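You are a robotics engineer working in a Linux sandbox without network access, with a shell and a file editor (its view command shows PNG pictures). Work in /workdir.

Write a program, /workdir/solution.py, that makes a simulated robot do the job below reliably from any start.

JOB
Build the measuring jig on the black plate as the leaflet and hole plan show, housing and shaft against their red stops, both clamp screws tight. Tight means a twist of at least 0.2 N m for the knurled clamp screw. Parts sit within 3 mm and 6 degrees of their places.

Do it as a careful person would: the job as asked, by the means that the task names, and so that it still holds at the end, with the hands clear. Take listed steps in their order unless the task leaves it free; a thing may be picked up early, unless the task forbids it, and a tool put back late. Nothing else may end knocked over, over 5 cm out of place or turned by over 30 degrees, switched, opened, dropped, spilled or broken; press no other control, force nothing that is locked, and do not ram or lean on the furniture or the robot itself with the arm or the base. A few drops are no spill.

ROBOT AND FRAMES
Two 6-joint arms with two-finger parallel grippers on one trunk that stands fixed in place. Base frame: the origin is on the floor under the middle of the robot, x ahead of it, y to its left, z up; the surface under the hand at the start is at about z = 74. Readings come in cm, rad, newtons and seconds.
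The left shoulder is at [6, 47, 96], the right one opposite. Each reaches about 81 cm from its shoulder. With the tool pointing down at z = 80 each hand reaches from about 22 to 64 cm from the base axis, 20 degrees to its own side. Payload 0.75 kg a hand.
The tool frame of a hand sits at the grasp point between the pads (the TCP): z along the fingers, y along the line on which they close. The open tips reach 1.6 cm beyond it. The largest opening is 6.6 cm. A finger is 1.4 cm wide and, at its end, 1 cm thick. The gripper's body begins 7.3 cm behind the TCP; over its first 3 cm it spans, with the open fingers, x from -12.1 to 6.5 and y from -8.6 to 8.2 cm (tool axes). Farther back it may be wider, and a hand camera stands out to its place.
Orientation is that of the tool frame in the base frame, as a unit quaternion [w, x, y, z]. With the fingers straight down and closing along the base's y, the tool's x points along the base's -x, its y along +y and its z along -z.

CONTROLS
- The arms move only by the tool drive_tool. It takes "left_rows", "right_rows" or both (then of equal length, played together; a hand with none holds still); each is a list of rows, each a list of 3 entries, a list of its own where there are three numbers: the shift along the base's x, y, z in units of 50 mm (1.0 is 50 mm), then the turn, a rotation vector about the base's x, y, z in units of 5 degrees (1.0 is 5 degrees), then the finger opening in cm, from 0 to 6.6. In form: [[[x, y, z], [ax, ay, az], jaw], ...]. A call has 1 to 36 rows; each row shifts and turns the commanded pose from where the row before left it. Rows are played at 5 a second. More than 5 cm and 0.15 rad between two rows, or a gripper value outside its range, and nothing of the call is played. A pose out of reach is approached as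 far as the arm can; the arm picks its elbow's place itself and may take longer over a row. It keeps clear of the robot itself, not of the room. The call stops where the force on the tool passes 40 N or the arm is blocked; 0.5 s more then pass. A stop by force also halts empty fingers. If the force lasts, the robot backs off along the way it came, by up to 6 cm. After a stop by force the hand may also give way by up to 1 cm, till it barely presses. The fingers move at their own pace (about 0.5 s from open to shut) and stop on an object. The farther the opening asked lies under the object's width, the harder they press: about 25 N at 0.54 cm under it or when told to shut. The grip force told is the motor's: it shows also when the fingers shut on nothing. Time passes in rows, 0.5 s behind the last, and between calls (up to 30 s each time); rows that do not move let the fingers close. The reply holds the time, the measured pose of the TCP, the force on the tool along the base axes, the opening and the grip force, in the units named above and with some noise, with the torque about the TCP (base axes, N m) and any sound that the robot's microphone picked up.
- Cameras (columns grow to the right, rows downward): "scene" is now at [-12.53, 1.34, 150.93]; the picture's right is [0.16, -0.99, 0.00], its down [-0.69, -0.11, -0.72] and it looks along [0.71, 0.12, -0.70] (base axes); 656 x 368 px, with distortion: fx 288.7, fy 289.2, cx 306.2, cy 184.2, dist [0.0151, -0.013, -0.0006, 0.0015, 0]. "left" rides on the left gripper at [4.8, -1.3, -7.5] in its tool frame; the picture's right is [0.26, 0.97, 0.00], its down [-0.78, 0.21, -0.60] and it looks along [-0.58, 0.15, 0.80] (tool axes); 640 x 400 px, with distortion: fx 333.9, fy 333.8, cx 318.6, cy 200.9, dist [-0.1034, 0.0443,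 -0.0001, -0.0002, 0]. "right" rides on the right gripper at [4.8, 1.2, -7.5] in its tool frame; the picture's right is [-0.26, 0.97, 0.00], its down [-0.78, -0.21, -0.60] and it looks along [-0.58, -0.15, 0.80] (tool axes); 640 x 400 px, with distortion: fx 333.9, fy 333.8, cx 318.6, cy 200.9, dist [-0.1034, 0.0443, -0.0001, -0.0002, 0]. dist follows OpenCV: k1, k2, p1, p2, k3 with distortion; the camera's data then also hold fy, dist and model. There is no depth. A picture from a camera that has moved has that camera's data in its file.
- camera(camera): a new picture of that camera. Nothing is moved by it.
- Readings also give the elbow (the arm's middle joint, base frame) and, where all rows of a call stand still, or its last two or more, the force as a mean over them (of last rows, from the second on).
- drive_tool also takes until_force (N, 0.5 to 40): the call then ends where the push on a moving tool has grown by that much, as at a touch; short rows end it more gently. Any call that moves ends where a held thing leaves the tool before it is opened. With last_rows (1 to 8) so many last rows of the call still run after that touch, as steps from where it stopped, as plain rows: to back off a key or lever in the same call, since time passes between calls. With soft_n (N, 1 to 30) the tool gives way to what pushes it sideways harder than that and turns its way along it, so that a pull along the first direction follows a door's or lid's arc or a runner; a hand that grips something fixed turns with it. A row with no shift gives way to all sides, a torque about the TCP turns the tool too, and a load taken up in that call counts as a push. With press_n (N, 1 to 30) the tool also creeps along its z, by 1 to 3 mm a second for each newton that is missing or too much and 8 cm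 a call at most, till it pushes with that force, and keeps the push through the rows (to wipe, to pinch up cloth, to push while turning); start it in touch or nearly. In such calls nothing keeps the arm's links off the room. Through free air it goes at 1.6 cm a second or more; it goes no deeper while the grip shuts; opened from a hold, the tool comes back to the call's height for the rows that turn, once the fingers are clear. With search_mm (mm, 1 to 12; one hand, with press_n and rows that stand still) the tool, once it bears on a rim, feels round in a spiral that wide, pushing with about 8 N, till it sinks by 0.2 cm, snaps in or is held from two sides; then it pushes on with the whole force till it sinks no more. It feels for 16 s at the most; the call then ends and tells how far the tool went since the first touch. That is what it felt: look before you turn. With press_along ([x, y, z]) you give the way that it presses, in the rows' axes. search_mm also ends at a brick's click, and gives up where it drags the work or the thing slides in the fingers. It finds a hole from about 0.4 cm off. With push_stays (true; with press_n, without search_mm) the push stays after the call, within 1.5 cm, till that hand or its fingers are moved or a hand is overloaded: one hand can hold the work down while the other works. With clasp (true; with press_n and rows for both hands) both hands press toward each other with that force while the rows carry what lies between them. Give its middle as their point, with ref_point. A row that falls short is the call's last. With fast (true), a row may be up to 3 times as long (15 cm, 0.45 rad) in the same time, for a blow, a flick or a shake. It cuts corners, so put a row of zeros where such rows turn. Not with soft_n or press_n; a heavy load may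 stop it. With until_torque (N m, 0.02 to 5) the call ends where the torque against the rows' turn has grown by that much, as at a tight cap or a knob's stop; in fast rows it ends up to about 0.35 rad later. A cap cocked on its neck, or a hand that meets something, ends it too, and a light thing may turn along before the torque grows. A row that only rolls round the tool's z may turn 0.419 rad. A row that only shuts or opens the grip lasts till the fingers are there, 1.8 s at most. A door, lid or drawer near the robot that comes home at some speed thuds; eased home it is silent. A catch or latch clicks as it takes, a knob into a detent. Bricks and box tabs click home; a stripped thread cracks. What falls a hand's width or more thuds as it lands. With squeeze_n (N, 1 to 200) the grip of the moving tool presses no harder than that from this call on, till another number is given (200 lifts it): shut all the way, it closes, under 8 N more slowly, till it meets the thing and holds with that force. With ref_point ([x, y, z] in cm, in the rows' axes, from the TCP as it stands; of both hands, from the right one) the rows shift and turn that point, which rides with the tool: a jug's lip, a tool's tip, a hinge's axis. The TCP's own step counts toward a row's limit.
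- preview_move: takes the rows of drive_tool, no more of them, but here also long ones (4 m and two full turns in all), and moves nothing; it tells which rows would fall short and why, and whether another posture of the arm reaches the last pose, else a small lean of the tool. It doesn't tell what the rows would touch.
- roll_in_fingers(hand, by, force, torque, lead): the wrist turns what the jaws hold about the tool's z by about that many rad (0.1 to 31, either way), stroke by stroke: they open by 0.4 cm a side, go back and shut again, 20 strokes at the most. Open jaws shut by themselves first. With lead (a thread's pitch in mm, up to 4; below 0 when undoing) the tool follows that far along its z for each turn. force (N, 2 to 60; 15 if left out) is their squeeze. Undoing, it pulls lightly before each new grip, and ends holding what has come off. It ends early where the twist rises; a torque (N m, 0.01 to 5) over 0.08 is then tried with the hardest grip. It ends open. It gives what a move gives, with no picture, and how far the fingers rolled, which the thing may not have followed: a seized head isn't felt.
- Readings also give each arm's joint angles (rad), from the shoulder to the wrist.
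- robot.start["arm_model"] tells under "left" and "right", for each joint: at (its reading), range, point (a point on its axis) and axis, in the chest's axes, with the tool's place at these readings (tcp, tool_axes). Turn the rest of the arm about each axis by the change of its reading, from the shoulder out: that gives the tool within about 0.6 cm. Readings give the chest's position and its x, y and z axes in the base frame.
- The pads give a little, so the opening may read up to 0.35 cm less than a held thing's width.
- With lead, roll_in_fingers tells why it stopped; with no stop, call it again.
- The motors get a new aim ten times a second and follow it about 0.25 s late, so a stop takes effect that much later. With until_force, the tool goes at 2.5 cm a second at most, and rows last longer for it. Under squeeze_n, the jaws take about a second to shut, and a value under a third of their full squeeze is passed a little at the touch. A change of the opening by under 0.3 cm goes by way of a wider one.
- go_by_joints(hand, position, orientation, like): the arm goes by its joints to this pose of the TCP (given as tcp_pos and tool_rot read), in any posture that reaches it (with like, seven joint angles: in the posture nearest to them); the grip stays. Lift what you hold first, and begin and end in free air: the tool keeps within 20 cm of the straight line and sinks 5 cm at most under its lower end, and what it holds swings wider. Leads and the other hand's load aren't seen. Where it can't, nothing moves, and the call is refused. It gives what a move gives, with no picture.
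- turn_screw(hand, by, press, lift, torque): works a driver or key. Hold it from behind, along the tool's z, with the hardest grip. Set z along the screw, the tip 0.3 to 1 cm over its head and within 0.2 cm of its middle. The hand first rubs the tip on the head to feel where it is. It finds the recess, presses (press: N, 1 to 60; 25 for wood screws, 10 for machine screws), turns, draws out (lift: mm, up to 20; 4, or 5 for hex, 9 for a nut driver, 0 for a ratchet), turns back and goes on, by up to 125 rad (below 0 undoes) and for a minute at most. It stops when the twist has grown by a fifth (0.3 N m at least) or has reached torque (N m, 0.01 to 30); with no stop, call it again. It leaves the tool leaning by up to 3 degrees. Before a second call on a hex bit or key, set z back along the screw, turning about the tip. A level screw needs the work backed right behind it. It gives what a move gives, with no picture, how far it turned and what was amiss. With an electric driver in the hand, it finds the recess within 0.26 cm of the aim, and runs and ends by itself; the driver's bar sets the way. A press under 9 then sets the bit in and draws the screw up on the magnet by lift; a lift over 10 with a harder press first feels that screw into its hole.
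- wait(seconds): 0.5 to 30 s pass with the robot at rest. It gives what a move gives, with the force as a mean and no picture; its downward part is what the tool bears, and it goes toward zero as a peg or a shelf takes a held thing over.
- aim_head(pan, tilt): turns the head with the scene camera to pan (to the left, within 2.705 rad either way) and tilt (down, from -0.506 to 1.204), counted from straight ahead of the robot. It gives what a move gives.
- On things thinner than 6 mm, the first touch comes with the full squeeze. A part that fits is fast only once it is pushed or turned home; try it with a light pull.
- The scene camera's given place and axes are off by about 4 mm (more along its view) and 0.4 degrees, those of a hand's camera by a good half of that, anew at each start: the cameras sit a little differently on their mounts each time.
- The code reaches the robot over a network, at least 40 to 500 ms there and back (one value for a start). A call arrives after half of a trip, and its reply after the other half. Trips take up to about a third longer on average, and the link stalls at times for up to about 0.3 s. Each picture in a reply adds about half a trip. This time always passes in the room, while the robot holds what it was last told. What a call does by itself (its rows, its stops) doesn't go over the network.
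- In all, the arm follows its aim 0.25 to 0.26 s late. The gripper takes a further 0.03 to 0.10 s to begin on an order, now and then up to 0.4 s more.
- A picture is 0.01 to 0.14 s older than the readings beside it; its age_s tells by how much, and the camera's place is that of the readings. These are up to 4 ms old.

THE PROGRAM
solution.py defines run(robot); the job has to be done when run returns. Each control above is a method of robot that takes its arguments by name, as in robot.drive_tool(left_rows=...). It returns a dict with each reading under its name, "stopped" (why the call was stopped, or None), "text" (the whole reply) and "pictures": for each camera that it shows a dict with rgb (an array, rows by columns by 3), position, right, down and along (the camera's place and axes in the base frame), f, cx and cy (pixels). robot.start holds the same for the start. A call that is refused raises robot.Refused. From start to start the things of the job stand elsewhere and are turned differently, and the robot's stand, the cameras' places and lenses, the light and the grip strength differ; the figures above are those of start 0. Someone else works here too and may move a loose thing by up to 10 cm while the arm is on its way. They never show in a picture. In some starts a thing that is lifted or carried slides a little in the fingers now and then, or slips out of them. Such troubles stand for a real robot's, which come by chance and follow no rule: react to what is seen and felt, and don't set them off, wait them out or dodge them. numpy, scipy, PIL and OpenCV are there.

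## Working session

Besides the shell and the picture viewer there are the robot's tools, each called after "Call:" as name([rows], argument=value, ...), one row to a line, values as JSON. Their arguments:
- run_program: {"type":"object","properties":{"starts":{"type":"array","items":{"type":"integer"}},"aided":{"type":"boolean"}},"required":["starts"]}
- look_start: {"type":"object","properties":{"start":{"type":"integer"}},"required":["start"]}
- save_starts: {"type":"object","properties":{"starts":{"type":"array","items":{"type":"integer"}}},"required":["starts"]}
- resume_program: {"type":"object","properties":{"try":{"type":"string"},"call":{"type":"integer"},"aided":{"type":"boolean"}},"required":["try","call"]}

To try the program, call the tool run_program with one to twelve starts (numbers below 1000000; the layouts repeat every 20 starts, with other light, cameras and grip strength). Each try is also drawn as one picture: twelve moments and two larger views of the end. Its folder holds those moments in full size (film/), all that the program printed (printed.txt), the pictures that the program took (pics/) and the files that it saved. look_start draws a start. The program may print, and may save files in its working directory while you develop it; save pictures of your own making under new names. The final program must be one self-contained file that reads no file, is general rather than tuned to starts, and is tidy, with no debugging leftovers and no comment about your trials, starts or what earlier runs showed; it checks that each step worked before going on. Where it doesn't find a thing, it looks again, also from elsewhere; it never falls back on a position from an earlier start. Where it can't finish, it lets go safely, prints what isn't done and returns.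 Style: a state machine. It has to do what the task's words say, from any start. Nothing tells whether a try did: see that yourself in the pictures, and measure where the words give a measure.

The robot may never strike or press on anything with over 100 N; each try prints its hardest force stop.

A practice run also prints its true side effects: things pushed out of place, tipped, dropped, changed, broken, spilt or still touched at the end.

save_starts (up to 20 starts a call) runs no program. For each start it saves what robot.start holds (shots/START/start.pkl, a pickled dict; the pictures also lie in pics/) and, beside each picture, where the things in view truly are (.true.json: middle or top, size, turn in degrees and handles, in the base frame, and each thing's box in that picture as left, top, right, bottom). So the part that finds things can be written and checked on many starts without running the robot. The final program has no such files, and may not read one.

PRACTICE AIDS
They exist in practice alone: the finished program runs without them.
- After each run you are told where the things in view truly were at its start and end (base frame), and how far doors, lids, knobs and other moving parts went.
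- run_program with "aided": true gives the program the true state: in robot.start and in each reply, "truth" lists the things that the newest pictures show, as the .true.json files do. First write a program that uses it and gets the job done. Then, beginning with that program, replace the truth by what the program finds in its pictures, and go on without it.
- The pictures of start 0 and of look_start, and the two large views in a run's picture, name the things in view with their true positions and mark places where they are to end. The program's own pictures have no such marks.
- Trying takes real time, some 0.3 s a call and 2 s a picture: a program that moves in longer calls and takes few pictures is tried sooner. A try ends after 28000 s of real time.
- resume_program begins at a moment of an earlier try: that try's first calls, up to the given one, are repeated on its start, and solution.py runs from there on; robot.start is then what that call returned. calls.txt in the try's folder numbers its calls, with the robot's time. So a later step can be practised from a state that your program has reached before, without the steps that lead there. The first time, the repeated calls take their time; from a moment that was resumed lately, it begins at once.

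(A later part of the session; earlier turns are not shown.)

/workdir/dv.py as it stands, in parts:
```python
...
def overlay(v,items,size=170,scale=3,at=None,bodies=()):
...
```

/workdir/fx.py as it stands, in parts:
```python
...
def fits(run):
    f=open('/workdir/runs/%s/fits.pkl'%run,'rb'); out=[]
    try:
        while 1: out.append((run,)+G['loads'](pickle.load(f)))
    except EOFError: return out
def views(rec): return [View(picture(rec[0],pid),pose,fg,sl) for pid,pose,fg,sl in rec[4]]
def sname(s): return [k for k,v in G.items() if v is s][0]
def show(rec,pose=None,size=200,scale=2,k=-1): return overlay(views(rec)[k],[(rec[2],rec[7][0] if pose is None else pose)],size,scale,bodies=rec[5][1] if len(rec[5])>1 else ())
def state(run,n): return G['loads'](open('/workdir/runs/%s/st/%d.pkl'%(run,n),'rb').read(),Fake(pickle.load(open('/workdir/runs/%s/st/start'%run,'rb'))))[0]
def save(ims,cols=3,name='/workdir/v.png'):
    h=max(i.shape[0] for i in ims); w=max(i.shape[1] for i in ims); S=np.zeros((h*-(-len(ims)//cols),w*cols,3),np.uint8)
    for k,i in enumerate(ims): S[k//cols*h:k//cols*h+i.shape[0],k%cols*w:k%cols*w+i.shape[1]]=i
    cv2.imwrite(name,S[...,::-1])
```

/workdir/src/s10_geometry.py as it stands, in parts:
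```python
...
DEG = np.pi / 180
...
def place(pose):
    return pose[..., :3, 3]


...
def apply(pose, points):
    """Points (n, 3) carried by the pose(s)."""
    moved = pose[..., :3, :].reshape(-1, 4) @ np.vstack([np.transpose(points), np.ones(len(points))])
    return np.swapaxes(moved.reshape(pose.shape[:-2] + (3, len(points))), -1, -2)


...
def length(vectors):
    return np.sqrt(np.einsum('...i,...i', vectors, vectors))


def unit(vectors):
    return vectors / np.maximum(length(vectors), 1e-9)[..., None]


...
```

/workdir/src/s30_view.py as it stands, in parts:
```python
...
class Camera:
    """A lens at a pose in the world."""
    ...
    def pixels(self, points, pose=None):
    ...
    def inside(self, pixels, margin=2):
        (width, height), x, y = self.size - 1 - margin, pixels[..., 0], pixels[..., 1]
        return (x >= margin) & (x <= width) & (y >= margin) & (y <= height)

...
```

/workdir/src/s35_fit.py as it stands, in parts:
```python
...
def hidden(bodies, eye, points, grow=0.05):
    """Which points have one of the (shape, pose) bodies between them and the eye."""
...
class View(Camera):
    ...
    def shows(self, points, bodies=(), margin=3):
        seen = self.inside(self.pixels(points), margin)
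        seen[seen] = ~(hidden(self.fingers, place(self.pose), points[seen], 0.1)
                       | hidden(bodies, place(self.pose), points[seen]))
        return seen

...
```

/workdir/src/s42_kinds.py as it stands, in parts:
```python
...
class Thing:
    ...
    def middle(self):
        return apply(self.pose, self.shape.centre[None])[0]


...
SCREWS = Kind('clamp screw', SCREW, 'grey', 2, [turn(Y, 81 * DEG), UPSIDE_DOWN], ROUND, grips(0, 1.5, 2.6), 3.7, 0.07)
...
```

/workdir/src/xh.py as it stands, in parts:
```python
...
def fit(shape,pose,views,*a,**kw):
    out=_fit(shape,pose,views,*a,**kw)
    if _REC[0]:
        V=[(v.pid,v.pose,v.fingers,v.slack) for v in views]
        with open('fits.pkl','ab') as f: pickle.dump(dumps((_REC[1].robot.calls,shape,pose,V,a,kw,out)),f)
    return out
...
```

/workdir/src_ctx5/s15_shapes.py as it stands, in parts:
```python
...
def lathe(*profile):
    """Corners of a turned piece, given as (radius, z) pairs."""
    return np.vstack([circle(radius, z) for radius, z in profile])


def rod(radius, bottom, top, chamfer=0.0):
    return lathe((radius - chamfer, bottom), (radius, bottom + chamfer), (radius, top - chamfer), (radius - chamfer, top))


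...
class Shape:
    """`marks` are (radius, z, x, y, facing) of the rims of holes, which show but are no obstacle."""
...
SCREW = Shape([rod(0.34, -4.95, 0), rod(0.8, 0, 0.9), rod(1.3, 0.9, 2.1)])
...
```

```bash
cd /workdir && cat src/s45_find.py src/s40_scene.py; cat t.py
```

```text
# ---------------------------------------------------------------------------------------------
# Finding things: colours in several views mark out space, shapes are laid into it, edges decide
# ---------------------------------------------------------------------------------------------

def colour_covers(view):
    """How surely each pixel shows the mat, and each of the things' colours."""
    red, blue, _ = chroma(view)
    mat = table_cover(view).astype(np.float32)

    def around(image):
        small = cv2.resize(image * mat, None, fx=0.25, fy=0.25, interpolation=cv2.INTER_AREA)
        return cv2.resize(cv2.GaussianBlur(small, (0, 0), 5), image.shape[::-1])

    weight = around(np.ones_like(mat)) + 1e-3
    mat *= ramp(-np.hypot(red - around(red) / weight, blue - around(blue) / weight), -0.2, -0.08)
    covers = {'mat': mat, 'blue': ramp(blue, 0.33, 0.5) * ramp(-red, 0.1, 0.3),
              'red': ramp(red, 0.45, 0.7) * ramp(blue, -0.45, -0.3),
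              'green': ramp(-red, 0.4, 0.6) * ramp(-blue, 0.22, 0.38),
              'yellow': ramp(red, -0.2, -0.05) * ramp(-red, -0.6, -0.4) * ramp(-blue, 0.3, 0.5)}
    covers['grey'] = np.maximum(1 - sum(covers.values()), 0)
    return covers


def depths(shape, pose, eye, rays, grow=0.0):
    """How far along each unit ray the posed shape begins."""
    eye, rays = apply(inverse(pose), eye[None])[0], rays @ pose[:3, :3]
    toward = shape.centre - eye
    near = toward @ toward - np.maximum(rays @ toward, 0) ** 2 < (shape.radius + 2 * grow) ** 2
    found = np.full(len(rays), np.inf)
    found[near] = shape.entry(eye, rays[near], grow)
    return found


def heights(bodies, spots):
    """Height of the topmost surface over each (x, y)."""
    eye = np.r_[spots.mean(0), 1e4]
    rays = unit(np.c_[spots, np.zeros(len(spots))] - eye)
    tops = [eye[Z] + rays[:, Z] * depths(shape, pose, eye, rays) for shape, pose in bodies]
    return np.max(tops + [np.full(len(spots), TABLE)], 0)


class Clues:
    """What a view shows beyond the known bodies, at half its resolution. Where one of them is the
    background (`backed`), a grey thing cannot be told from it."""

    def __init__(self, view, mat, walls, grow=0.2):
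        self.view, self.eye, self.grow = view, place(view.pose), grow
        self.shape = view.grey[::2, ::2].shape
        self.rays = view.rays(2 * grid(*map(np.arange, self.shape))[:, ::-1])
        self.covers = {colour: cover[::2, ::2].ravel() for colour, cover in colour_covers(view).items()}
        landing = self.eye + self.rays * ((TABLE - self.eye[Z]) / np.minimum(self.rays[:, Z], -1e-3))[:, None]
        self.backed = np.zeros(len(self.rays), bool)
        self.depth = np.where(within(mat, landing, 0.3), np.inf, 0)
        for (shape, pose), margin in [(body, 0.12) for body in view.fingers] + [(body, 1.0) for body in walls]:
            open_ = np.nonzero(self.depth)[0]
            self.depth[open_[np.isfinite(depths(shape, pose, self.eye, self.rays[open_], margin))]] = 0

    def explain(self, shape, pose, colour):
        """Account for a body. On a large flat top, what differs from it in brightness still counts."""
        depth = depths(shape, pose, self.eye, self.rays, self.grow)
        front = np.nonzero(depth < self.depth)[0]
        self.depth[front] = depth[front]
        self.covers[colour][front] = self.covers['grey'][front] = 0
        self.backed[front] = True
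        if shape in (PLATE, PIN_RACK, SCREW_RACK):
            self.covers['yellow'][front] *= cv2.medianBlur(np.uint8(255 * self.covers['yellow'].reshape(self.shape)), 5).ravel()[front] / 255
            local = apply(inverse(pose), self.eye + self.rays[front] * depth[front, None])
            top = shape.corners[shape.corners[:, Z] == shape.corners[:, Z].max()].max(0)
            top = front[(local[:, Z] > top[Z]) & (np.abs(local[:, :2]) < top[:2] - 0.5).all(1)]
            if len(top) > 200:
                shade = np.log(cv2.medianBlur(np.uint8(self.view.grey), 9)[::2, ::2].ravel()[top] + 8.0)
                self.backed[top] = False
                coloured = sum(self.covers[one][top] for one in ('blue', 'red', 'green', 'yellow'))
                self.covers['grey'][top] = ramp(np.abs(shade - np.median(shade)), 0.2, 0.45) * np.maximum(1 - coloured, 0)

    def weigh(self, points, colour):
        """For each point: how much this view has to say, and from -1 to 1 whether it shows the colour."""
        pixels, distance = self.view.pixels(points), length(points - self.eye.astype(points.dtype))
        inside, (columns, rows) = self.view.inside(pixels), (pixels.T / 2 + 0.5).astype(np.int32)
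        cells = inside * (rows * self.shape[1] + columns)
        weight = inside * (distance < self.depth[cells] + 2 * self.grow) * np.minimum(28 / distance, 1.2) ** 2
        verdict = 1.3 * self.covers[colour] - 0.7 * self.covers['mat'] - 0.3
        if colour == 'grey':
            weight *= 1 - 0.75 * self.backed[cells]
        else:
            verdict += 0.55 * self.covers['grey']
        return weight, verdict[cells]


def evidence(clues, points, colour):
    points, total, weights = np.asfortranarray(points, np.float32), 0.0, 0.3
    for one in clues:
        weight, verdict = one.weigh(points, colour)
        total, weights = total + weight * verdict, weights + weight
    return total / weights


def lay_into(kind, seed, field, ground):
    """The (score, pose) at which the kind best fills the field, for each way to lie and to face.
    A small thing close to a higher one may also lean or hang at any angle."""
    shape, small, found = kind.shape, kind.shape.radius < 5.3, []

    def rank(poses, feet, lie):
        if lie is not None:
            under = apply(poses, feet - shape.centre)
            poses[:, Z, 3] += (ground(under) - under[..., Z]).max(1)
        scores = field(apply(poses, kind.filling - shape.centre)).mean(1)
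        scores -= np.maximum(field(apply(poses, kind.halo - shape.centre)), 0).mean(1)
        scores -= 0.08 if lie is None else 0.15 * length(poses[:, Z, :3] - lie[Z, :3])
        order = np.argsort(-scores)
        return poses[order], scores[order]

    def improve(poses, feet, lie):
        lean = 0.2 * (small and feet is kind.feet)
        for spread in (1.0, 1.0, 0.6, 0.4, 0.2) if lie is not None and small else (1.4, 1.0, 1.0, 0.7, 0.5, 0.4, 0.3, 0.2, 0.1):
            poses = np.repeat(poses[:8], 24, 0)
            moves = RANDOM.normal(size=(len(poses), 6)) * spread * np.r_[np.full(3, 0.1 * shape.radius), lean, lean, 0.2]
            moves[::24], moves[::2, 3:5], moves[::3, 5] = 0, 0, 0
            poses[:, :3, 3] += moves[:, :3]
            poses[:, :3, :3] = Rotation.from_rotvec(moves[:, 3:]).as_matrix() @ poses[:, :3, :3]
            poses, scores = rank(poses, feet, lie)
        return scores[0], poses[0] @ shift(*-shape.centre)

    ways = [(lie, kind.feet) for lie in kind.lies]
    if kind.spigot and ground(seed) > TABLE + 1.5:
        ways.append((UPRIGHT, kind.feet[kind.feet[:, Z] > shape.corners[:, Z].min() + kind.spigot - 0.02]))
    filled = field.points[(field.values.ravel() > 0.6 * field.values.max()) & (length(field.points[:, :2] - seed) < 2)]
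    if small and ground.values.max() > TABLE + 1 and len(filled):
        ways.append((None, kind.feet))
    for lie, feet in ways:
        if lie is None:
            poses = shift(*RANDOM.choice(filled, 2000).T)
            poses[:, :3, :3] = Rotation.from_quat(RANDOM.normal(size=(2000, 4))).as_matrix()
            poses = poses @ shift(*(shape.centre - RANDOM.choice(kind.filling, 2000)).T)
        else:
            steps = np.linspace(-0.6, 0.6, 7) * min(shape.radius, 6)
            spots = grid(steps, steps, [0] if abs(lie[Z, Z]) == 1 and len(kind.twins) > 2 else np.arange(0, 360, 15) * DEG)
            poses = shift(seed[X] + spots[:, 0], seed[Y] + spots[:, 1]) @ turn(Z, spots[:, 2]) @ lie
        poses, scores = rank(poses, feet, lie)
        poses = poses[scores > max(scores[0] - 0.3, -0.1)]
        for _ in range(4):
            if len(poses):
                alike = np.einsum('pij,tij->pt', poses[:, :3, :3], poses[0, :3, :3] @ kind.twins[:, :3, :3]).max(1) > 2.2
                found.append(improve(poses[alike], feet, lie))
                poses = poses[~alike]
    return found


def recognise(kinds, seed, clues, bodies):
    """The likeliest (merit, thing) of these kinds around the seed."""
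    reach = max(kind.shape.radius + 0.6 * min(kind.shape.radius, 6) for kind in kinds) + 0.5
    step = max(0.17, reach / 36)
    ground = Lookup(lambda spots: heights(bodies, spots), seed[:2] - reach, seed[:2] + reach, step)
    probes = np.c_[seed[:2] + min(reach / 3, 3) * grid([-1, 0, 1], [-1, 0, 1]), np.full(9, ground(seed) + 1.2)]
    says = np.array([one.weigh(probes, 'grey')[0].sum() for one in clues])
    clues = [clues[k] for k in np.argsort(-says)[:6] if says[k] > 0.5]
    if not clues:
        return 0.0, None
    field = Lookup(lambda points: evidence(clues, points, kinds[0].colour) * (points[:, Z] > ground(points) - step / 2),
                   np.r_[seed[:2] - reach, TABLE - step], np.r_[seed[:2] + reach, min(ground.values.max() + 7, 8)], step)
    guesses = sorted([(score, pose, kind) for kind in kinds for score, pose in lay_into(kind, seed, field, ground)],
                     key=lambda guess: -guess[0])
    guesses = [guess for guess in guesses[:10] if guess[0] > max(0.1, guesses[0][0] - 0.25)]
    views, results = [one.view for one in clues], []
    for stage, count in enumerate((10, 3)):
        results = []
        for score, pose, kind in guesses[:count]:
            lean = 0.004 if kind.shape.radius > 5.3 else 0.08
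            reaches = (0.3, 0.2, 0.12, 0.08) if stage else np.geomspace(0.3 + 0.08 * kind.shape.radius, 0.2, 4 if lean > 0.01 else 8)
            pose, support, extent = fit(kind.shape, pose, views[:3 + 2 * stage], (0.4, 0.4, 0.15, lean, lean, 0.3), bodies, reaches)
            DEBUG and print('      ', kind.name, seed, '%.2f %.2f %.0f' % (score, support, extent), place(pose), pose[2, :3], stage)
            results.append((support * extent / (extent + 3) + 0.25 * score, score, pose, kind))
        results.sort(key=lambda result: -result[0])
        guesses = [result[1:] for result in results if result[0] > max(0.45, results[0][0] - 0.15)]
    return (results[0][0], Thing(results[0][3], results[0][2])) if results else (0.0, None)


def find_things(clues, known, centre, reach):
    """The things within reach of the centre that the clues show and that are not known yet, and
    the places where something shows that is not recognised."""
    things, doubts = list(known), []

    def missing(kinds):
        return [kind for kind in kinds if sum(thing.kind is kind for thing in things) < kind.count]

    def taken(seed, among):
        return any(thing.shape.distance(apply(inverse(thing.pose), np.r_[seed, thing.middle()[Z]][None]))[0] < 0.5
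                   for thing in among if thing.kind is not PIN_RACKS)

    for one in clues:
        one.explain(PLATE, UPRIGHT, 'grey')
        for thing in things:
            one.explain(thing.shape, thing.pose, thing.kind.colour)
    for group in LOOKALIKES:
        if not missing(group):
            continue
        bodies = [(PLATE, UPRIGHT)] + [(thing.shape, thing.pose) for thing in things]
        ground = Lookup(lambda spots: heights(bodies, spots), centre - reach, centre + reach, 0.6)
        blur = 0.3 * group[0].shape.radius / ground.step
        strength = np.max([evidence(clues, np.c_[ground.points, ground.values.ravel() + lift], group[0].colour)
                           for lift in (0.6, 1.9, 4.0, 6.0)[:4 if SCREWS in missing(group) else 2]], 0).reshape(ground.size)
        strength = ramp(strength, 0.2, 0.6)
        strength = cv2.GaussianBlur(strength, (0, 0), blur) - cv2.GaussianBlur(strength, (0, 0), 3.5 * blur)
        DEBUG and MAPS.append(strength)
        peaks = np.nonzero(((strength == cv2.dilate(strength, np.ones((5, 5)))) & (strength > 0.08)).ravel())[0]
        for seed in ground.points[peaks[np.argsort(-strength.ravel()[peaks])][:sum(kind.count for kind in missing(group)) + 4]]:
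            if missing(group) and not taken(seed, [thing for thing in things if thing.kind in group]):
                for _ in range(3):
                    merit, thing = recognise(missing(group), seed, clues, bodies)
                    if not 0.3 < merit < 0.66 or thing.shape.radius < 5.3:
                        break
                if merit > 0.66:
                    things.append(thing)
                    bodies.append((thing.shape, thing.pose))
                    for one in clues:
                        one.explain(thing.shape, thing.pose, thing.kind.colour)
                else:
                    doubts.append((merit, seed, group))
        if missing([PIN_RACKS]):
            break
    doubts = [seed for _, seed, group in sorted(doubts, key=lambda doubt: -doubt[0])
              if missing(group) and not taken(seed, things)]
    return things[len(known):], doubts
DEBUG = False; MAPS = []
def LOG(*a): print(*a)


# ---------------------------------------------------------------------------------------------
# Colours, and the large things in the head camera's picture
# ---------------------------------------------------------------------------------------------

def chroma(view):
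    """Logarithms of red and of blue against green, and the brightness."""
    logs = np.log(view.smooth + 8)
    return logs[..., 0] - logs[..., 1], logs[..., 2] - logs[..., 1], view.smooth.mean(-1)


def table_cover(view):
    """How surely each pixel shows the table's teal mat."""
    red, blue, _ = chroma(view)
    return ramp(-red, 0.22, 0.36) * ramp(-np.abs(blue), -0.42, -0.28)


def seen_as(view, image):
    """The function that tells what the image, a map of the view, holds at points in space."""
    return lambda points: sample(image.astype(np.float32), view.pixels(points))


def best_pose(poses, probes):
    """The pose, among or close to these, at which each set of probe points gets most from its function."""
    for step in (None, 0.5, 0.2):
        if step:
            moves = grid(*[np.arange(-3, 4) * step] * 3)
            poses = best @ shift(moves[:, 0], moves[:, 1]) @ turn(Z, moves[:, 2] * 2 * DEG)
        scores = np.ones(len(poses))
        for points, function in probes:
            scores = scores * function(apply(poses, points)).mean(-1)
            keep = np.argsort(-scores)[:len(poses) // 4 + 300]
            poses, scores = poses[keep], scores[keep]
        best = poses[0]
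    return best, scores[0]


def frame_points(half_x, half_y, count):
    """Points round a rectangle."""
    along = np.linspace(-1, 1, count)
    return np.vstack([grid(along, [-1, 1], [0]), grid([-1, 1], along[1:-1], [0])]) * [half_x, half_y, 0]


def poses_on_table(height):
    spots = grid(np.arange(26, 96, 1.5), np.arange(-60, 61, 1.5), np.arange(-30, 31, 5))
    return shift(spots[:, 0], spots[:, 1], height) @ turn(Z, spots[:, 2] * DEG)


def find_plate(view, table_height):
    """The plate's pose in the view's frame: a dark rectangle with the mat around it. None if unsure."""
    mat, brightness = table_cover(view), chroma(view)[2]
    dark = (1 - mat) * ramp(-brightness / np.median(brightness[mat > 0.5]), -1.7, -1.1)
    probes = [(frame_points(10.6, 19, 4) + [-0.6, 0, -1], mat), (grid([-4.5, 1.5, 4.5], np.arange(-10.5, 11, 6), [0]), dark),
              (frame_points(7.6, 15.4, 9), 1 - mat), (frame_points(9.8, 17.8, 9) + [-0.8, 0, 0], mat)]
    pose, score = best_pose(poses_on_table(table_height - TABLE), [(points, seen_as(view, image)) for points, image in probes])
    return pose if score > 0.25 else None


def find_sheets(view, plate):
    """The poses of the leaflet and the hole plan: pale borders that lean back behind the plate."""
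    mat, (red, blue, brightness) = table_cover(view), chroma(view)
    pale = ramp(-np.hypot(red, blue), -0.35, -0.2) * ramp(brightness / np.median(brightness[mat > 0.5]), 0.7, 1.1)
    face = turn(Y, -60 * DEG) @ shift(x=14.85)
    probes = [(grid([-1.6], np.linspace(-19, 19, 7), [0]), mat), (apply(face, frame_points(14.0, 20.2, 7)), pale),
              (apply(face, frame_points(15.9, 22.0, 7)), 1 - pale), (apply(face, grid([-13.8, -9, -3], np.linspace(-19, 19, 7), [0])), 1 - mat)]
    poses, sheets = poses_on_table(plate[Z, 3] + TABLE), []
    poses = poses[poses[:, X, 3] > plate[X, 3] + 6]
    for _ in range(2):
        pose, score = best_pose(poses, [(points, seen_as(view, image)) for points, image in probes])
        if score > 0.25:
            sheets.append(pose)
        poses = poses[length(place(poses) - place(pose)) > 30]
    return sheets


def bare_mat(views):
    """A map of where any of the views shows the mat itself."""
    def cover(spots):
        spots = np.c_[spots, np.full(len(spots), TABLE)]
        return np.max([seen_as(view, table_cover(view))(spots) * view.inside(view.pixels(spots))
                       * (unit(spots - place(view.pose))[:, Z] < -0.35) for view in views], 0)

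    bare = Lookup(cover, [-45, -90], [65, 90], 0.4)
    bare.values = cv2.morphologyEx(bare.values, cv2.MORPH_OPEN, np.ones((3, 3)))
    return bare


def mat_outline(bare, known):
    """Corners (x, y) of the mat, as far as it is known or the map shows it."""
    cover = cv2.morphologyEx(np.uint8(bare.values > 0.5), cv2.MORPH_OPEN, np.ones((5, 5)))
    _, labels, stats, _ = cv2.connectedComponentsWithStats(cover)
    areas = stats[1:, cv2.CC_STAT_AREA]
    points = np.vstack([known, bare.points[np.isin(labels, 1 + np.nonzero(areas > 0.1 * areas.max(initial=0))[0]).ravel()]])
    return points[ConvexHull(points).vertices]


def within(outline, points, margin):
    planes = ConvexHull(outline).equations
    return (planes[:, :2] @ points[:, :2].T + planes[:, 2:]).max(0) < -margin


def settle_sheet(pose, bare):
    """Move a sheet to where the bare mat ends before it and beside it."""
    def rim(offset):
        return np.vstack([grid([-offset], np.linspace(-20, 20, 21), [0]), grid([1, 2, 3, 4], [-21 - offset, 21 + offset], [0])])

    moves = grid(np.arange(-3, 3.1, 0.75), np.arange(-3, 3.1, 0.75), np.arange(-10, 11, 2.5) * DEG)
    probes = [(np.vstack([rim(0.4), rim(1.0)]), lambda points: 0.5 + bare(points)),
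              (np.vstack([rim(-0.4), rim(-1.0)]), lambda points: 1.1 - bare(points))]
    return best_pose(pose @ shift(moves[:, 0], moves[:, 1]) @ turn(Z, moves[:, 2]), probes)[0]
from fake import *
import dv
dv.DEBUG=len(sys.argv)>3
for k in map(int,sys.argv[1].split(',')):
    c=thaw(glob.glob('runs/01[23]_start%d/cell.pkl'%k)[0]); V=c.views[:int(sys.argv[2])]; t=time.process_time()
    b=bare_mat(V); c.sheets=[settle_sheet(s,b) for s in c.sheets]; m=mat_outline(b,PLATE.corners[:,:2])
    T,D=find_things([Clues(v,m,c.walls(v.arm)) for v in V],[],np.zeros(2),np.array([45,75.])); c.things=T
    tr=truths(k); bad=[]
    for th in T:
        if th.kind.count==1 and th.kind.name.split()[-1] in('rack','cradle') : continue
        if 'screw' in th.kind.name: bad.append('screw%s %.0f'%(th.middle()[:2].round(),np.arccos(th.pose[2,2])/DEG)); continue
        n,p,y,tl=min(tr,key=lambda t:length(t[1]-th.middle()))
        if length(p-th.middle())>.3 or th.kind.name not in n: bad.append((th.kind.name,n,th.middle()-p))
        if 'strap' in n and abs((np.arctan2(th.pose[1,0],th.pose[0,0])/DEG-y+180)%360-180)>5: bad.append(('yaw',np.arctan2(th.pose[1,0],th.pose[0,0])/DEG,y))
    print(k,len(T),'cpu %.0f'%(time.process_time()-t),[x.name for x in c.lacking([k for g in LOOKALIKES for k in g])],bad,np.array(D[:3]).round().tolist())
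    pickle.dump((c.sheets,[(th.kind.name,th.pose) for th in T]),open('things%d.pkl'%k,'wb'))
```

```bash
cd /workdir && export OPENBLAS_NUM_THREADS=1 && grep -n "def overlay" -A22 fake.py && cat > q.py <<'E'
from fx import *
ims=[]
for run,lo,hi in (('015_start17',293,307),('015_start17',339,358),('015_start0',311,327),('015_start16',311,327)):
    F=[r for r in fits(run) if sname(r[2])=='SCREW' and lo<r[1]<hi and len(r[4])==3]
    r=F[0]
    for k in (0,): 
        ims.append(show(r,size=110,scale=4,k=k))
save(ims,2)
E
timeout 300 python3 q.py
```

```text
(no output)
```

View /workdir/v.png

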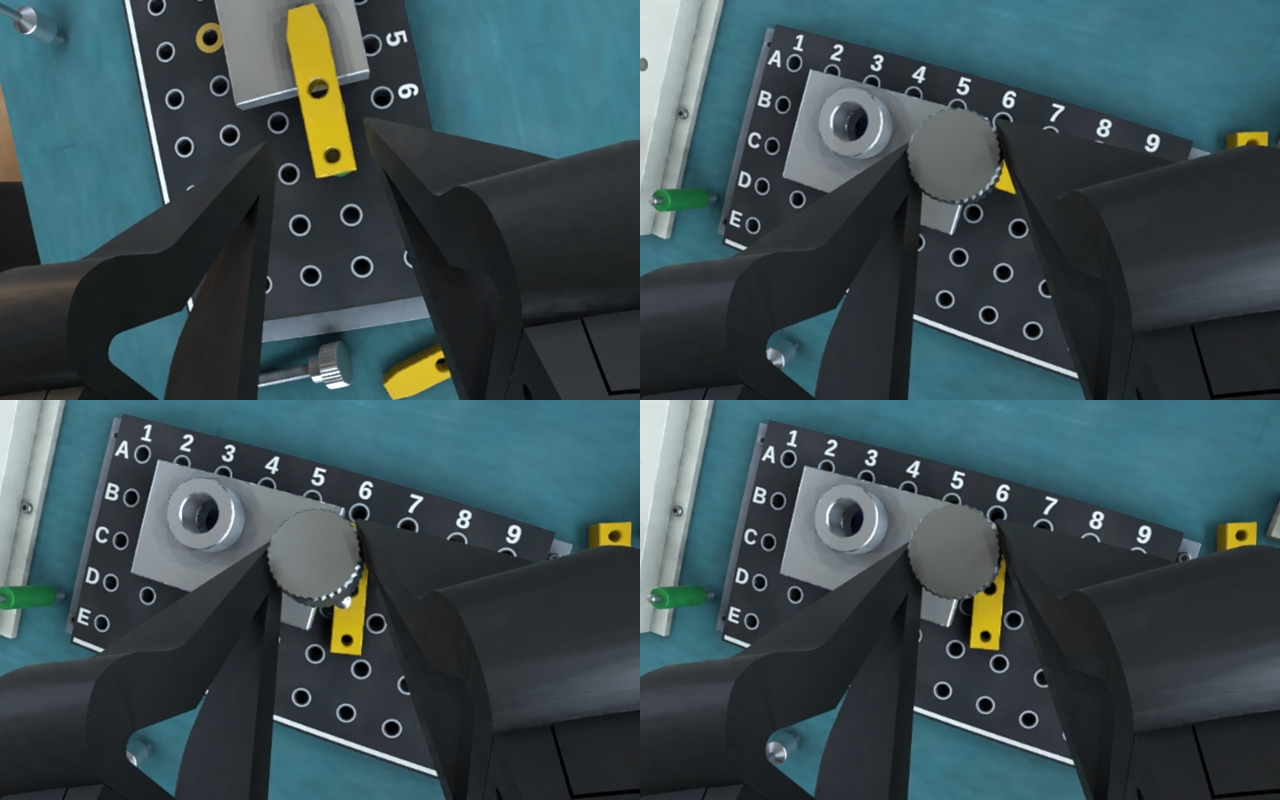

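```bash
cd /workdir && export OPENBLAS_NUM_THREADS=1 && cat > q.py <<'E'
from fx import *
ims=[]
for run,lo,hi in (('015_start17',293,307),('015_start17',339,358),('015_start0',311,327),('015_start16',311,327)):
    F=[r for r in fits(run) if sname(r[2])=='SCREW' and lo<r[1]<hi and len(r[4])==3]
    r=F[0]
    for k in (0,): 
        ims.append(show(r,size=110,scale=4,k=k))
save(ims,2)
E
timeout 300 python3 q.py; cat fake.py | head -70; cat dv.py
```

```text
# offline stand-in for the robot: ideal joints, blank pictures
from dv import *
class Fake:
    Refused=RuntimeError
    def __init__(s,start):
        s.start=start; s.reply=dict(start); s.reply['stopped']=None; s.calls=0; s.rows=0
        s.cmd={k:Arm.read_tool(type('a',(),dict(side=k)),start) for k in('left','right')}
        s.mount={k:inverse(s.cmd[k])@camera_pose(start['pictures'][k]) for k in s.cmd}
    def out(s):
        s.calls+=1
        for k,T in s.cmd.items():
            x,y,z,w=Rotation.from_matrix(T[:3,:3]).as_quat(); s.reply[k+'_tcp_pos']=place(T).tolist(); s.reply[k+'_tool_rot']=[w,x,y,z]
        return dict(s.reply)
    def drive_tool(s,**kw):
        for k in s.cmd:
            for a,b,j in kw.get(k+'_rows',[]):
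                assert length(np.array(a))<=1 and length(np.array(b))*5*DEG<=.15,(a,b); s.rows+=1
                s.cmd[k]=nudged(s.cmd[k],np.r_[np.array(a)*5,np.array(b)*5*DEG]); s.reply[k+'_opening']=j
        return s.out()
    def go_by_joints(s,hand,position,orientation,like):
        w,x,y,z=orientation; s.cmd[hand]=pose_from(Rotation.from_quat([x,y,z,w]).as_matrix(),position); return s.out()
    def aim_head(s,**kw): return s.out()
    def camera(s,camera):
        p=dict(s.start['pictures'][camera])
        if camera!='scene':
            C=s.cmd[camera]@s.mount[camera]; p.update(position=place(C),right=C[:3,0],down=C[:3,1],along=C[:3,2])
        return dict(pictures={camera:p})
Arm.lag=lambda s,j,w: np.zeros(6)
import json
CS={2:(56,-5),3:(41,0),4:(41,10),5:(41,10),13:(41,10),17:(41,10),6:(51,0),19:(51,0),10:(56,0),11:(41,20),16:(36,5)}
def centre(k): return np.r_[CS.get(k%20,(46,5)),76]
def thaw(path):
    D=pickle.load(open(path,'rb')); c=Cell(Fake(D['start'])); c.sheets,c.mat=D['sheets'],D['mat']; A={a.side:a for a in c.arms}
    for a in c.arms: a.base,a.errors=D['arms'][a.side]
    for side,p,j,o in D['views']:
        v=HandView.__new__(HandView); v.picture,v.arm,v.joints,v.opening=p,A[side],j,o; View.__init__(v,p,np.eye(4)); v.update(); c.views.append(v)
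    c.seen_mat=D.get('seen_mat',c.seen_mat); K={k.name:k for g in LOOKALIKES for k in g}; c.things=[Thing(K[n],p) for n,p in D.get('things',[])]; return c
def truths(k):
    T={}
    for cam in('scene','left','right'):
        for t in json.load(open('/workdir/shots/%d/pics/000_%s.true.json'%(k%20,cam)))['things']: T[tuple(t['centre'])]=t
    return [(t['name'],np.array(t['centre'])-centre(k),t['yaw'],t['tilt']) for t in T.values()]
import pickle,time,sys,glob
for f in sorted(glob.glob('/workdir/src/s[0-9]*.py')): exec(compile(open(f).read(),f,'exec'))
from show import sheet,plot
FULL_JIG=list(JIG)
np.set_printoptions(precision=2,suppress=True,linewidth=200)
def overlay(v,items,size=170,scale=3,at=None,bodies=()):
    at=apply(items[0][1],items[0][0].centre[None]) if at is None else np.array([at],float); c=np.clip(v.pixels(at)[0],0,v.size).round()
    M=np.array([[scale,0,size*scale/2-c[0]*scale],[0,scale,size*scale/2-c[1]*scale]],float)
    im=cv2.warpAffine(v.rgb,M,(int(size*scale),int(size*scale)),flags=cv2.INTER_CUBIC)
    for shape,pose in items:
        e=Edges(v,shape,pose,bodies)
        for p,o in zip(v.pixels(apply(pose,e.points)),e.outline):
            u=M@np.r_[p,1]; cv2.circle(im,(int(u[0]*16),int(u[1]*16)),14,(255,0,255) if o else (255,255,0),-1,cv2.LINE_AA,4)
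    return im[::-1,::-1]
def rect(v,z,xr,yr,ppc=30,step=1):
    xs=np.arange(xr[1],xr[0],-1/ppc); ys=np.arange(yr[1],yr[0],-1/ppc)
    px=v.pixels(grid(xs,ys,[z])).reshape(len(xs),len(ys),2); im=sample(v.rgb,px)*v.inside(px)[...,None]; im=np.ascontiguousarray(im,np.uint8)
    for a in np.arange(np.ceil(xr[0]),xr[1],step):
        for b in np.arange(np.ceil(yr[0]),yr[1],step):
            cv2.drawMarker(im,(int((yr[1]-b)*ppc),int((xr[1]-a)*ppc)),(255,0,0) if a%5==0 and b%5==0 else (255,0,255),cv2.MARKER_CROSS,7 if a%5==0 and b%5==0 else 3)
    for a in np.arange(np.ceil(xr[0]/5)*5,xr[1],5): cv2.putText(im,'%d'%a,(0,int((xr[1]-a)*ppc)+4),0,.45,(255,255,0))
    for b in np.arange(np.ceil(yr[0]/5)*5,yr[1],5): cv2.putText(im,'%d'%b,(int((yr[1]-b)*ppc)-8,len(xs)-4),0,.45,(255,255,0))
    return im
```

View /workdir/v.png

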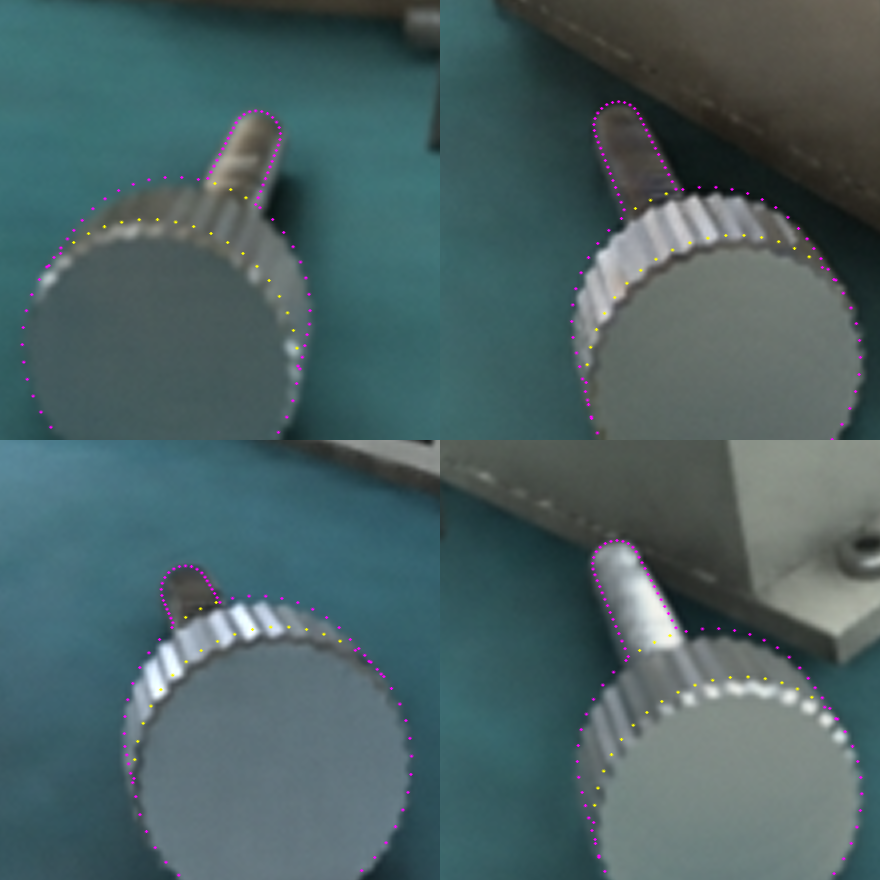

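```bash
cd /workdir && cat tune.py; export OPENBLAS_NUM_THREADS=1 && cat > q.py <<'E'
from fx import *
ims=[]
# side views of the screw: any picture in which a screw is seen from its side, close up
for run,n in (('015_start17',293),('015_start0',311),('015_start16',311)):
    job=state(run,n); S=[t for t in job.cell.things if t.kind is SCREWS]
    seen={}
    for r in fits(run):
        for k,(pid,pose,fg,sl) in enumerate(r[4]):
            if sl>0.01 and r[1]<n and pid not in seen: seen[pid]=(r,k)
    c=[]
    for pid,(r,k) in seen.items():
        pose=r[4][k][1]; cam=Camera(job.robot.start['pictures']['left'],pose)
        for t in S:
            P=apply(t.pose,np.array([[0,0,-5],[0,0,2.]])); d=P.mean(0)-place(pose)
            if cam.inside(cam.pixels(P),10).all() and not hidden(r[4][k][2],place(pose),P,.5).any(): c.append((length(d)*(1+2*abs(unit(d)@t.pose[:3,2])),pid,t))
    c.sort(key=first)
    for _,pid,t in c[:2]:
        r,k=seen[pid]; v=views(r)[k]; p=fit(SCREW,t.pose,[v],(.3,.3,.03,.02,.02,.1))[0]; ims.append(overlay(v,[(SCREW,p)],130,3.4)); print(run,pid,_)
save(ims,3)
E
timeout 500 python3 q.py
```

```text
from dv import *
D=pickle.load(open('old5.pkl','rb'))
def fingers(tool,op):
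    return [(Shape([np.array([(x*w,s*(op/2+y),z) for x in(-1,1) for w,ys,z in((.5,(-.05,.35),1.7),(2.95,(.3,2.8),-5.3),(2.4,(.3,3),-7.3)) for y in ys])]),tool) for s in(-1,1)]
VV={r:[View(p[1],p[2],fingers(p[3],p[5]),slack=.15) for p in D[r][1]] for r in (1,5,6)}
def tune(name,make,par,sets,spread,step=.06,rounds=3):
    par=dict(par); sets=[list(s) for s in sets]
    for s in sets: s[0]=fit(make(**par),s[0],s[1],spread,s[2],reaches=(.6,.4,.3,.2,.12,.07,.05))[0]
    def ev(p):
        sh=make(**p); o=[fit(sh,T,V,spread,B,reaches=(.12,.07,.05)) for T,V,B in sets]; return sum(a[1]*a[2] for a in o)/sum(a[2] for a in o)
    b=b0=ev(par)
    for it in range(rounds):
        for k in par:
            for sg in(1,-1):
                n=0
                while 1:
                    q=dict(par); q[k]+=sg*step/2**it
                    try: e=ev(q)
                    except Exception: break
                    if e>b+1e-4 and q[k]>0: b,par=e,q; n+=1
                    else: break
                if n: break
    print(name,'%.3f->%.3f'%(b0,b),{k:round(v,3) for k,v in par.items()},place(sets[0][0]),flush=True); return make(**par),sets
def data(pre,sh):
    G={}
    for run in VV:
        for (tag,*_),v in zip(D[run][1],VV[run]):
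            if isinstance(tag,dict) and tag['name'][:3]==pre and (tag['tilt']<5 or pre=='bra'):
                T=shift(*(tag['centre']-D[run][0]))@turn(Z,tag['yaw']*DEG)@(turn(X,np.pi/2) if sh is SHAFT else np.eye(4))@shift(*-sh.centre)
                G.setdefault(str(tag),(T,[],[]))[1].append(v)
    return list(G.values())
def ch(r,a,b,c): return lathe((r-c,a),(r,a+c),(r,b-c),(r-c,b))
sp=[.5,.5,.3,.05,.05,.1]; out=[]
def near(at,n=6,run=1,d=32):
    V=[v for v in VV[run] if v.shows(np.array([at],float),margin=25)[0] and length(place(v.pose)-at)<d]; return sorted(V,key=lambda v:length(place(v.pose)-at))[:n]
box=lambda x,y,a,b: grid([-x,x],[-y,y],[a,b])
if __name__=='__main__':
  if sys.argv[1]=='a':
    out+=[tune('rest',lambda r,h,c,s:Shape([rod(s,-1.2,0),ch(r,0,h,c)]),dict(r=.9,h=2,c=.1,s=.38),data('blu',REST),sp)]
    RK=[(Shape([box(10.65,7.55,-2,0.05)]),shift(0,30,0))]
    out+=[tune('stop',lambda r,h,c:Shape([ch(r,0,h,c)]),dict(r=.6,h=4.4,c=.12),data('red',STOP),sp)]
    out+=[tune('heel',lambda r,h,c,p,ph,pc:Shape([spigot(),ch(r,0,h,c),lathe((p,h),(p,h+ph-pc),(p-pc,h+ph))]),dict(r=.8,h=3.2,c=.1,p=.3,ph=.6,pc=.1),data('gre',HEEL),sp)]
    out+=[tune('ball',lambda r,h,k,s,c,z:Shape([spigot(),lathe((r-c,0),(r,c),(r,h),(s,k)),rod(s,k,3.6),sphere(1,z)]),dict(r=.9,h=1.4,k=1.9,s=.3,c=.1,z=4.4),data('whi',BALL),sp)]
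    out+=[tune('vee',lambda w,t,a,b,h,s:Shape([rod(s,-1.2,0)]+[prism([(0,0),(k*w,0),(k*w,h),(k*a,h),(0,b)],Y,-t,t) for k in(-1,1)]),dict(w=1.4,t=.7,a=1.15,b=1.85,h=3,s=.38),data('ste',VEE),sp)]
    out+=[tune('shaft',lambda r,l,R,a,b,c:Shape([ch(r,-l,l,c),ch(R,-a,b,c)],spacing=.35),dict(r=.8,l=5,R=1.2,a=1.2,b=1.2,c=.08),data('bra',SHAFT),sp)]
    out+=[tune('strap',lambda n,k,r1,r2,x1,x2:Shape([prism([(x,s*y) for x,y in((-3.8,n),(-k,.9),(3.8,.9)) for s in(-1,1)],Z,0,1)],[(r,1,x,0,1) for r,x in((r1,x1-1),(r2,x2))],.3),dict(n=.6,k=2.7,r1=.45,r2=.35,x1=1,x2=3),data('yel',STRAP)[:2],sp)]
  else:
    out+=[tune('housing',lambda a,b,r,i,h:Shape([grid([-a,10.8-a],[b-6.6,b],[0,h]),rod(r,h,2.8)],[(i,2.8,0,0,1)],.4),dict(a=4.1,b=2.4,r=1.75,i=1.05,h=1.2),data('alu',HOUSING),sp)]
    T=shift(3.1,-31.3,-1.0)@turn(Z,np.arctan2(3.0,-3.5))@turn(Y,81*DEG)
    out+=[tune('screw',lambda s,l,c,a,R,b:Shape([rod(s,-l,0),rod(c,0,a),ch(R,a,a+b,.06)]),dict(s=.4,l=4.8,c=.8,a=.9,R=1.3,b=1.1),[(T,near([4,-32,-1]),[])],[1,1,.5,.2,.2,.3],.1)]
    out+=[tune('pinrack',lambda x,y,f,t,h:Shape([box(x,y,t,h),box(x,f,0,t)],spacing=.8),dict(x=10.65,y=7.55,f=9.2,t=.35,h=2.1),[(shift(0,30,-2),near([0,30,0],8),[])],[.5,.5,.1,.003,.003,.01],.12)]
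    out+=[tune('plate',lambda x,y,f,t,h:Shape([box(x,y,t,h),box(x,f,0,t)],spacing=.8),dict(x=8.25,y=14.3,f=16.5,t=.35,h=2.0),[(shift(0,0,-2),near([0,12,0],5)+near([0,-12,0],5),[])],[.1,.1,.1,.003,.003,.01],.12)]
    out+=[tune('srack',lambda x,y,f,t,h,r,o:Shape([box(x,y,t,h),box(x,f,0,t)],[(r,h,0,o,1),(r,h,0,-o,1)],spacing=.5),dict(x=1.5,y=5.2,f=6.8,t=.35,h=3.4,r=.45,o=3.2),[(shift(11.5,-26,-2),near([11.5,-26,0]),[])],[.5,.5,.1,.003,.003,.01],.16)]
    out+=[tune('cradle',lambda x,y,t,a,w,h,d:Shape([box(x,y,0,t)]+[box(d,.25,t,h)+[s*a,k*w,0] for s in(-1,1) for k in(-1,1)],spacing=.5),dict(x=6.2,y=2.2,t=.3,a=3.8,w=1.15,h=1.8,d=.4),[(shift(1,-39,-2),near([1,-39,-1]),[])],[.5,.5,.1,.003,.003,.01],.12)]
    sheet([overlay(v,[(sh,S[0][0])],size=400 if sh.radius>9 else 240 if sh.radius>3.9 else 120,scale=.96 if sh.radius>9 else 1.6 if sh.radius>3.9 else 3.2) for sh,S in out[1:] for v in S[0][1][:4]],4)
015_start17 54 73.12659787671234
015_start16 59 48.538554319441744
```

View /workdir/v.png

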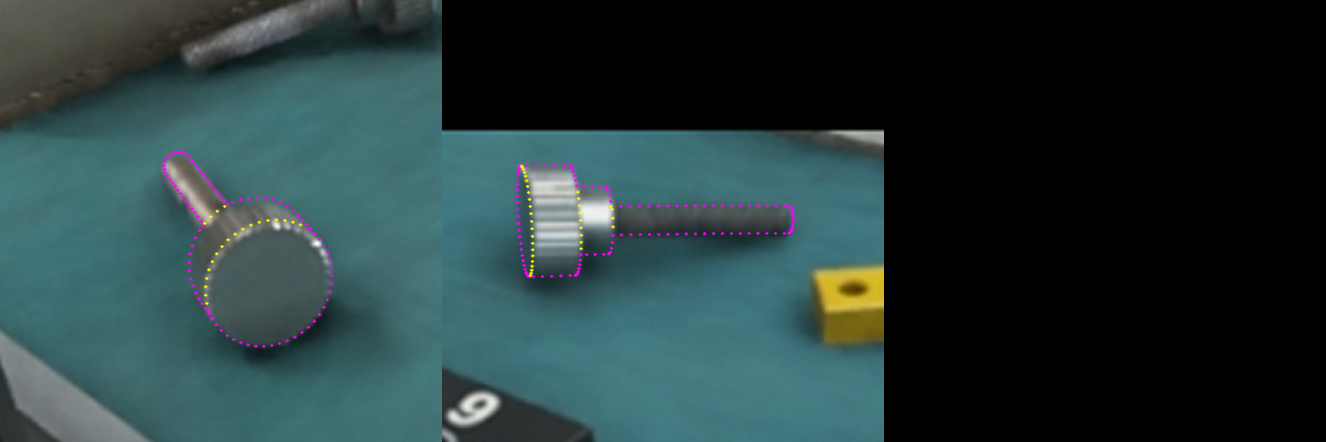

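```bash
cd /workdir && export OPENBLAS_NUM_THREADS=1 && cat > tune2.py <<'E'
from fx import *
def tune(name,make,par,sets,spread,step=.06,rounds=3):
    par=dict(par); sets=[list(s) for s in sets]
    def ev(p,keep=False):
        sh=make(**p); o=[fit(sh,T,V,spread,B,reaches=(.15,.1,.07,.05,.05)) for T,V,B in sets]
        if keep:
            for s,a in zip(sets,o): s[0]=a[0]
        return np.mean([a[1] for a in o])
    b=b0=ev(par,True)
    for it in range(rounds):
        for k in list(par)*2:
            for sg in(1,-1):
                n=0
                while 1:
                    q=dict(par); q[k]+=sg*step/2**it
                    try: e=ev(q)
                    except Exception: break
                    if e>b+2e-4 and q[k]>0: b,par=e,q; n+=1
                    else: break
                if n: b=ev(par,True); break
        print(name,'%.3f->%.3f'%(b0,b),{k:round(v,3) for k,v in par.items()},flush=True)
    return make(**par),sets
def getview(run,pid):
    for r in fits(run):
        for k,v in enumerate(r[4]):
            if v[0]==pid and v[3]>.01: return views(r)[k]
if __name__=='__main__':
    sets=[]
    for run,lo,hi,ex in (('015_start17',293,307,()),('015_start17',339,358,()),('015_start0',311,327,()),('015_start16',311,327,(59,)),('015_start16',348,368,()),('015_start0',413,428,())):
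        r=[r for r in fits(run) if sname(r[2])=='SCREW' and lo<r[1]<hi and len(r[4])==3][0]
        sets.append((r[7][0],views(r)+[getview(run,p) for p in ex],r[5][1]))
    v=getview('015_start16',59); job=state('015_start16',311)
    for t in job.cell.things:
        if t.kind is SCREWS and v.shows(t.middle()[None])[0]: sets.append((fit(SCREW,t.pose,[v],(.3,.3,.03,.02,.02,.1))[0],[v],[]))
    for r in fits('015_start17'):
        if sname(r[2])=='SCREW' and r[1]>391: sets.append((r[7][0],views(r),r[5][1]))
    print(len(sets))
    make=lambda s,l,tc,c,a,R,b,ct,cb:Shape([lathe((s-tc,-l),(s,-l+tc),(s,0)),rod(c,0,a),lathe((R-cb,a),(R,a+cb),(R,b-ct),(R-ct,b))])
    sh,S=tune('screw',make,dict(s=.37,l=4.9,tc=.06,c=.8,a=.9,R=1.29,b=2.1,ct=.09,cb=.09),sets,(.3,.3,.2,.05,.05,.1),.04)
    for s in S: print(place(s[0]),np.arccos(s[0][2,2])/DEG)
    save([overlay(s[1][0],[(sh,s[0])],130,3,bodies=s[2]) for s in S[:9]],3)
E
timeout 580 python3 -u tune2.py
```

```text
15
screw 0.838->0.889 {'s': 0.37, 'l': 4.98, 'tc': 0.06, 'c': 0.76, 'a': 0.9, 'R': 1.29, 'b': 2.1, 'ct': 0.01, 'cb': 0.13}
screw 0.838->0.889 {'s': 0.37, 'l': 4.98, 'tc': 0.06, 'c': 0.76, 'a': 0.9, 'R': 1.29, 'b': 2.1, 'ct': 0.01, 'cb': 0.13}
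screw 0.838->0.889 {'s': 0.37, 'l': 4.98, 'tc': 0.06, 'c': 0.76, 'a': 0.9, 'R': 1.29, 'b': 2.1, 'ct': 0.01, 'cb': 0.13}
[ -0.02 -20.92  -0.86] 80.87344063524023
[  7.13 -31.21  -0.94] 80.97306450466198
[ 17.26 -32.92  -0.92] 80.81030175730464
[  7.25 -33.24  -0.94] 80.69433251072248
[ 2.94 -3.    4.75] 1.8037055929600525
[  2.79 -55.77  -0.93] 80.8833648375455
[16.45 -7.89 -1.01] 80.84401854376381
[  7.15 -33.25  -0.85] 82.51889137686447
[-3.01  2.98  4.88] 0.18367121452084892
[-2.99  3.02  4.66] 0.6280995615178703
[-2.99  3.04  4.48] 0.6172063080822229
[-2.98  3.    4.37] 0.7973744668360582
[-2.99  3.03  4.19] 0.953424055918824
[-3.    3.05  4.09] 1.1034813013140128
[-2.98  3.04  4.12] 0.7356431624943544
```

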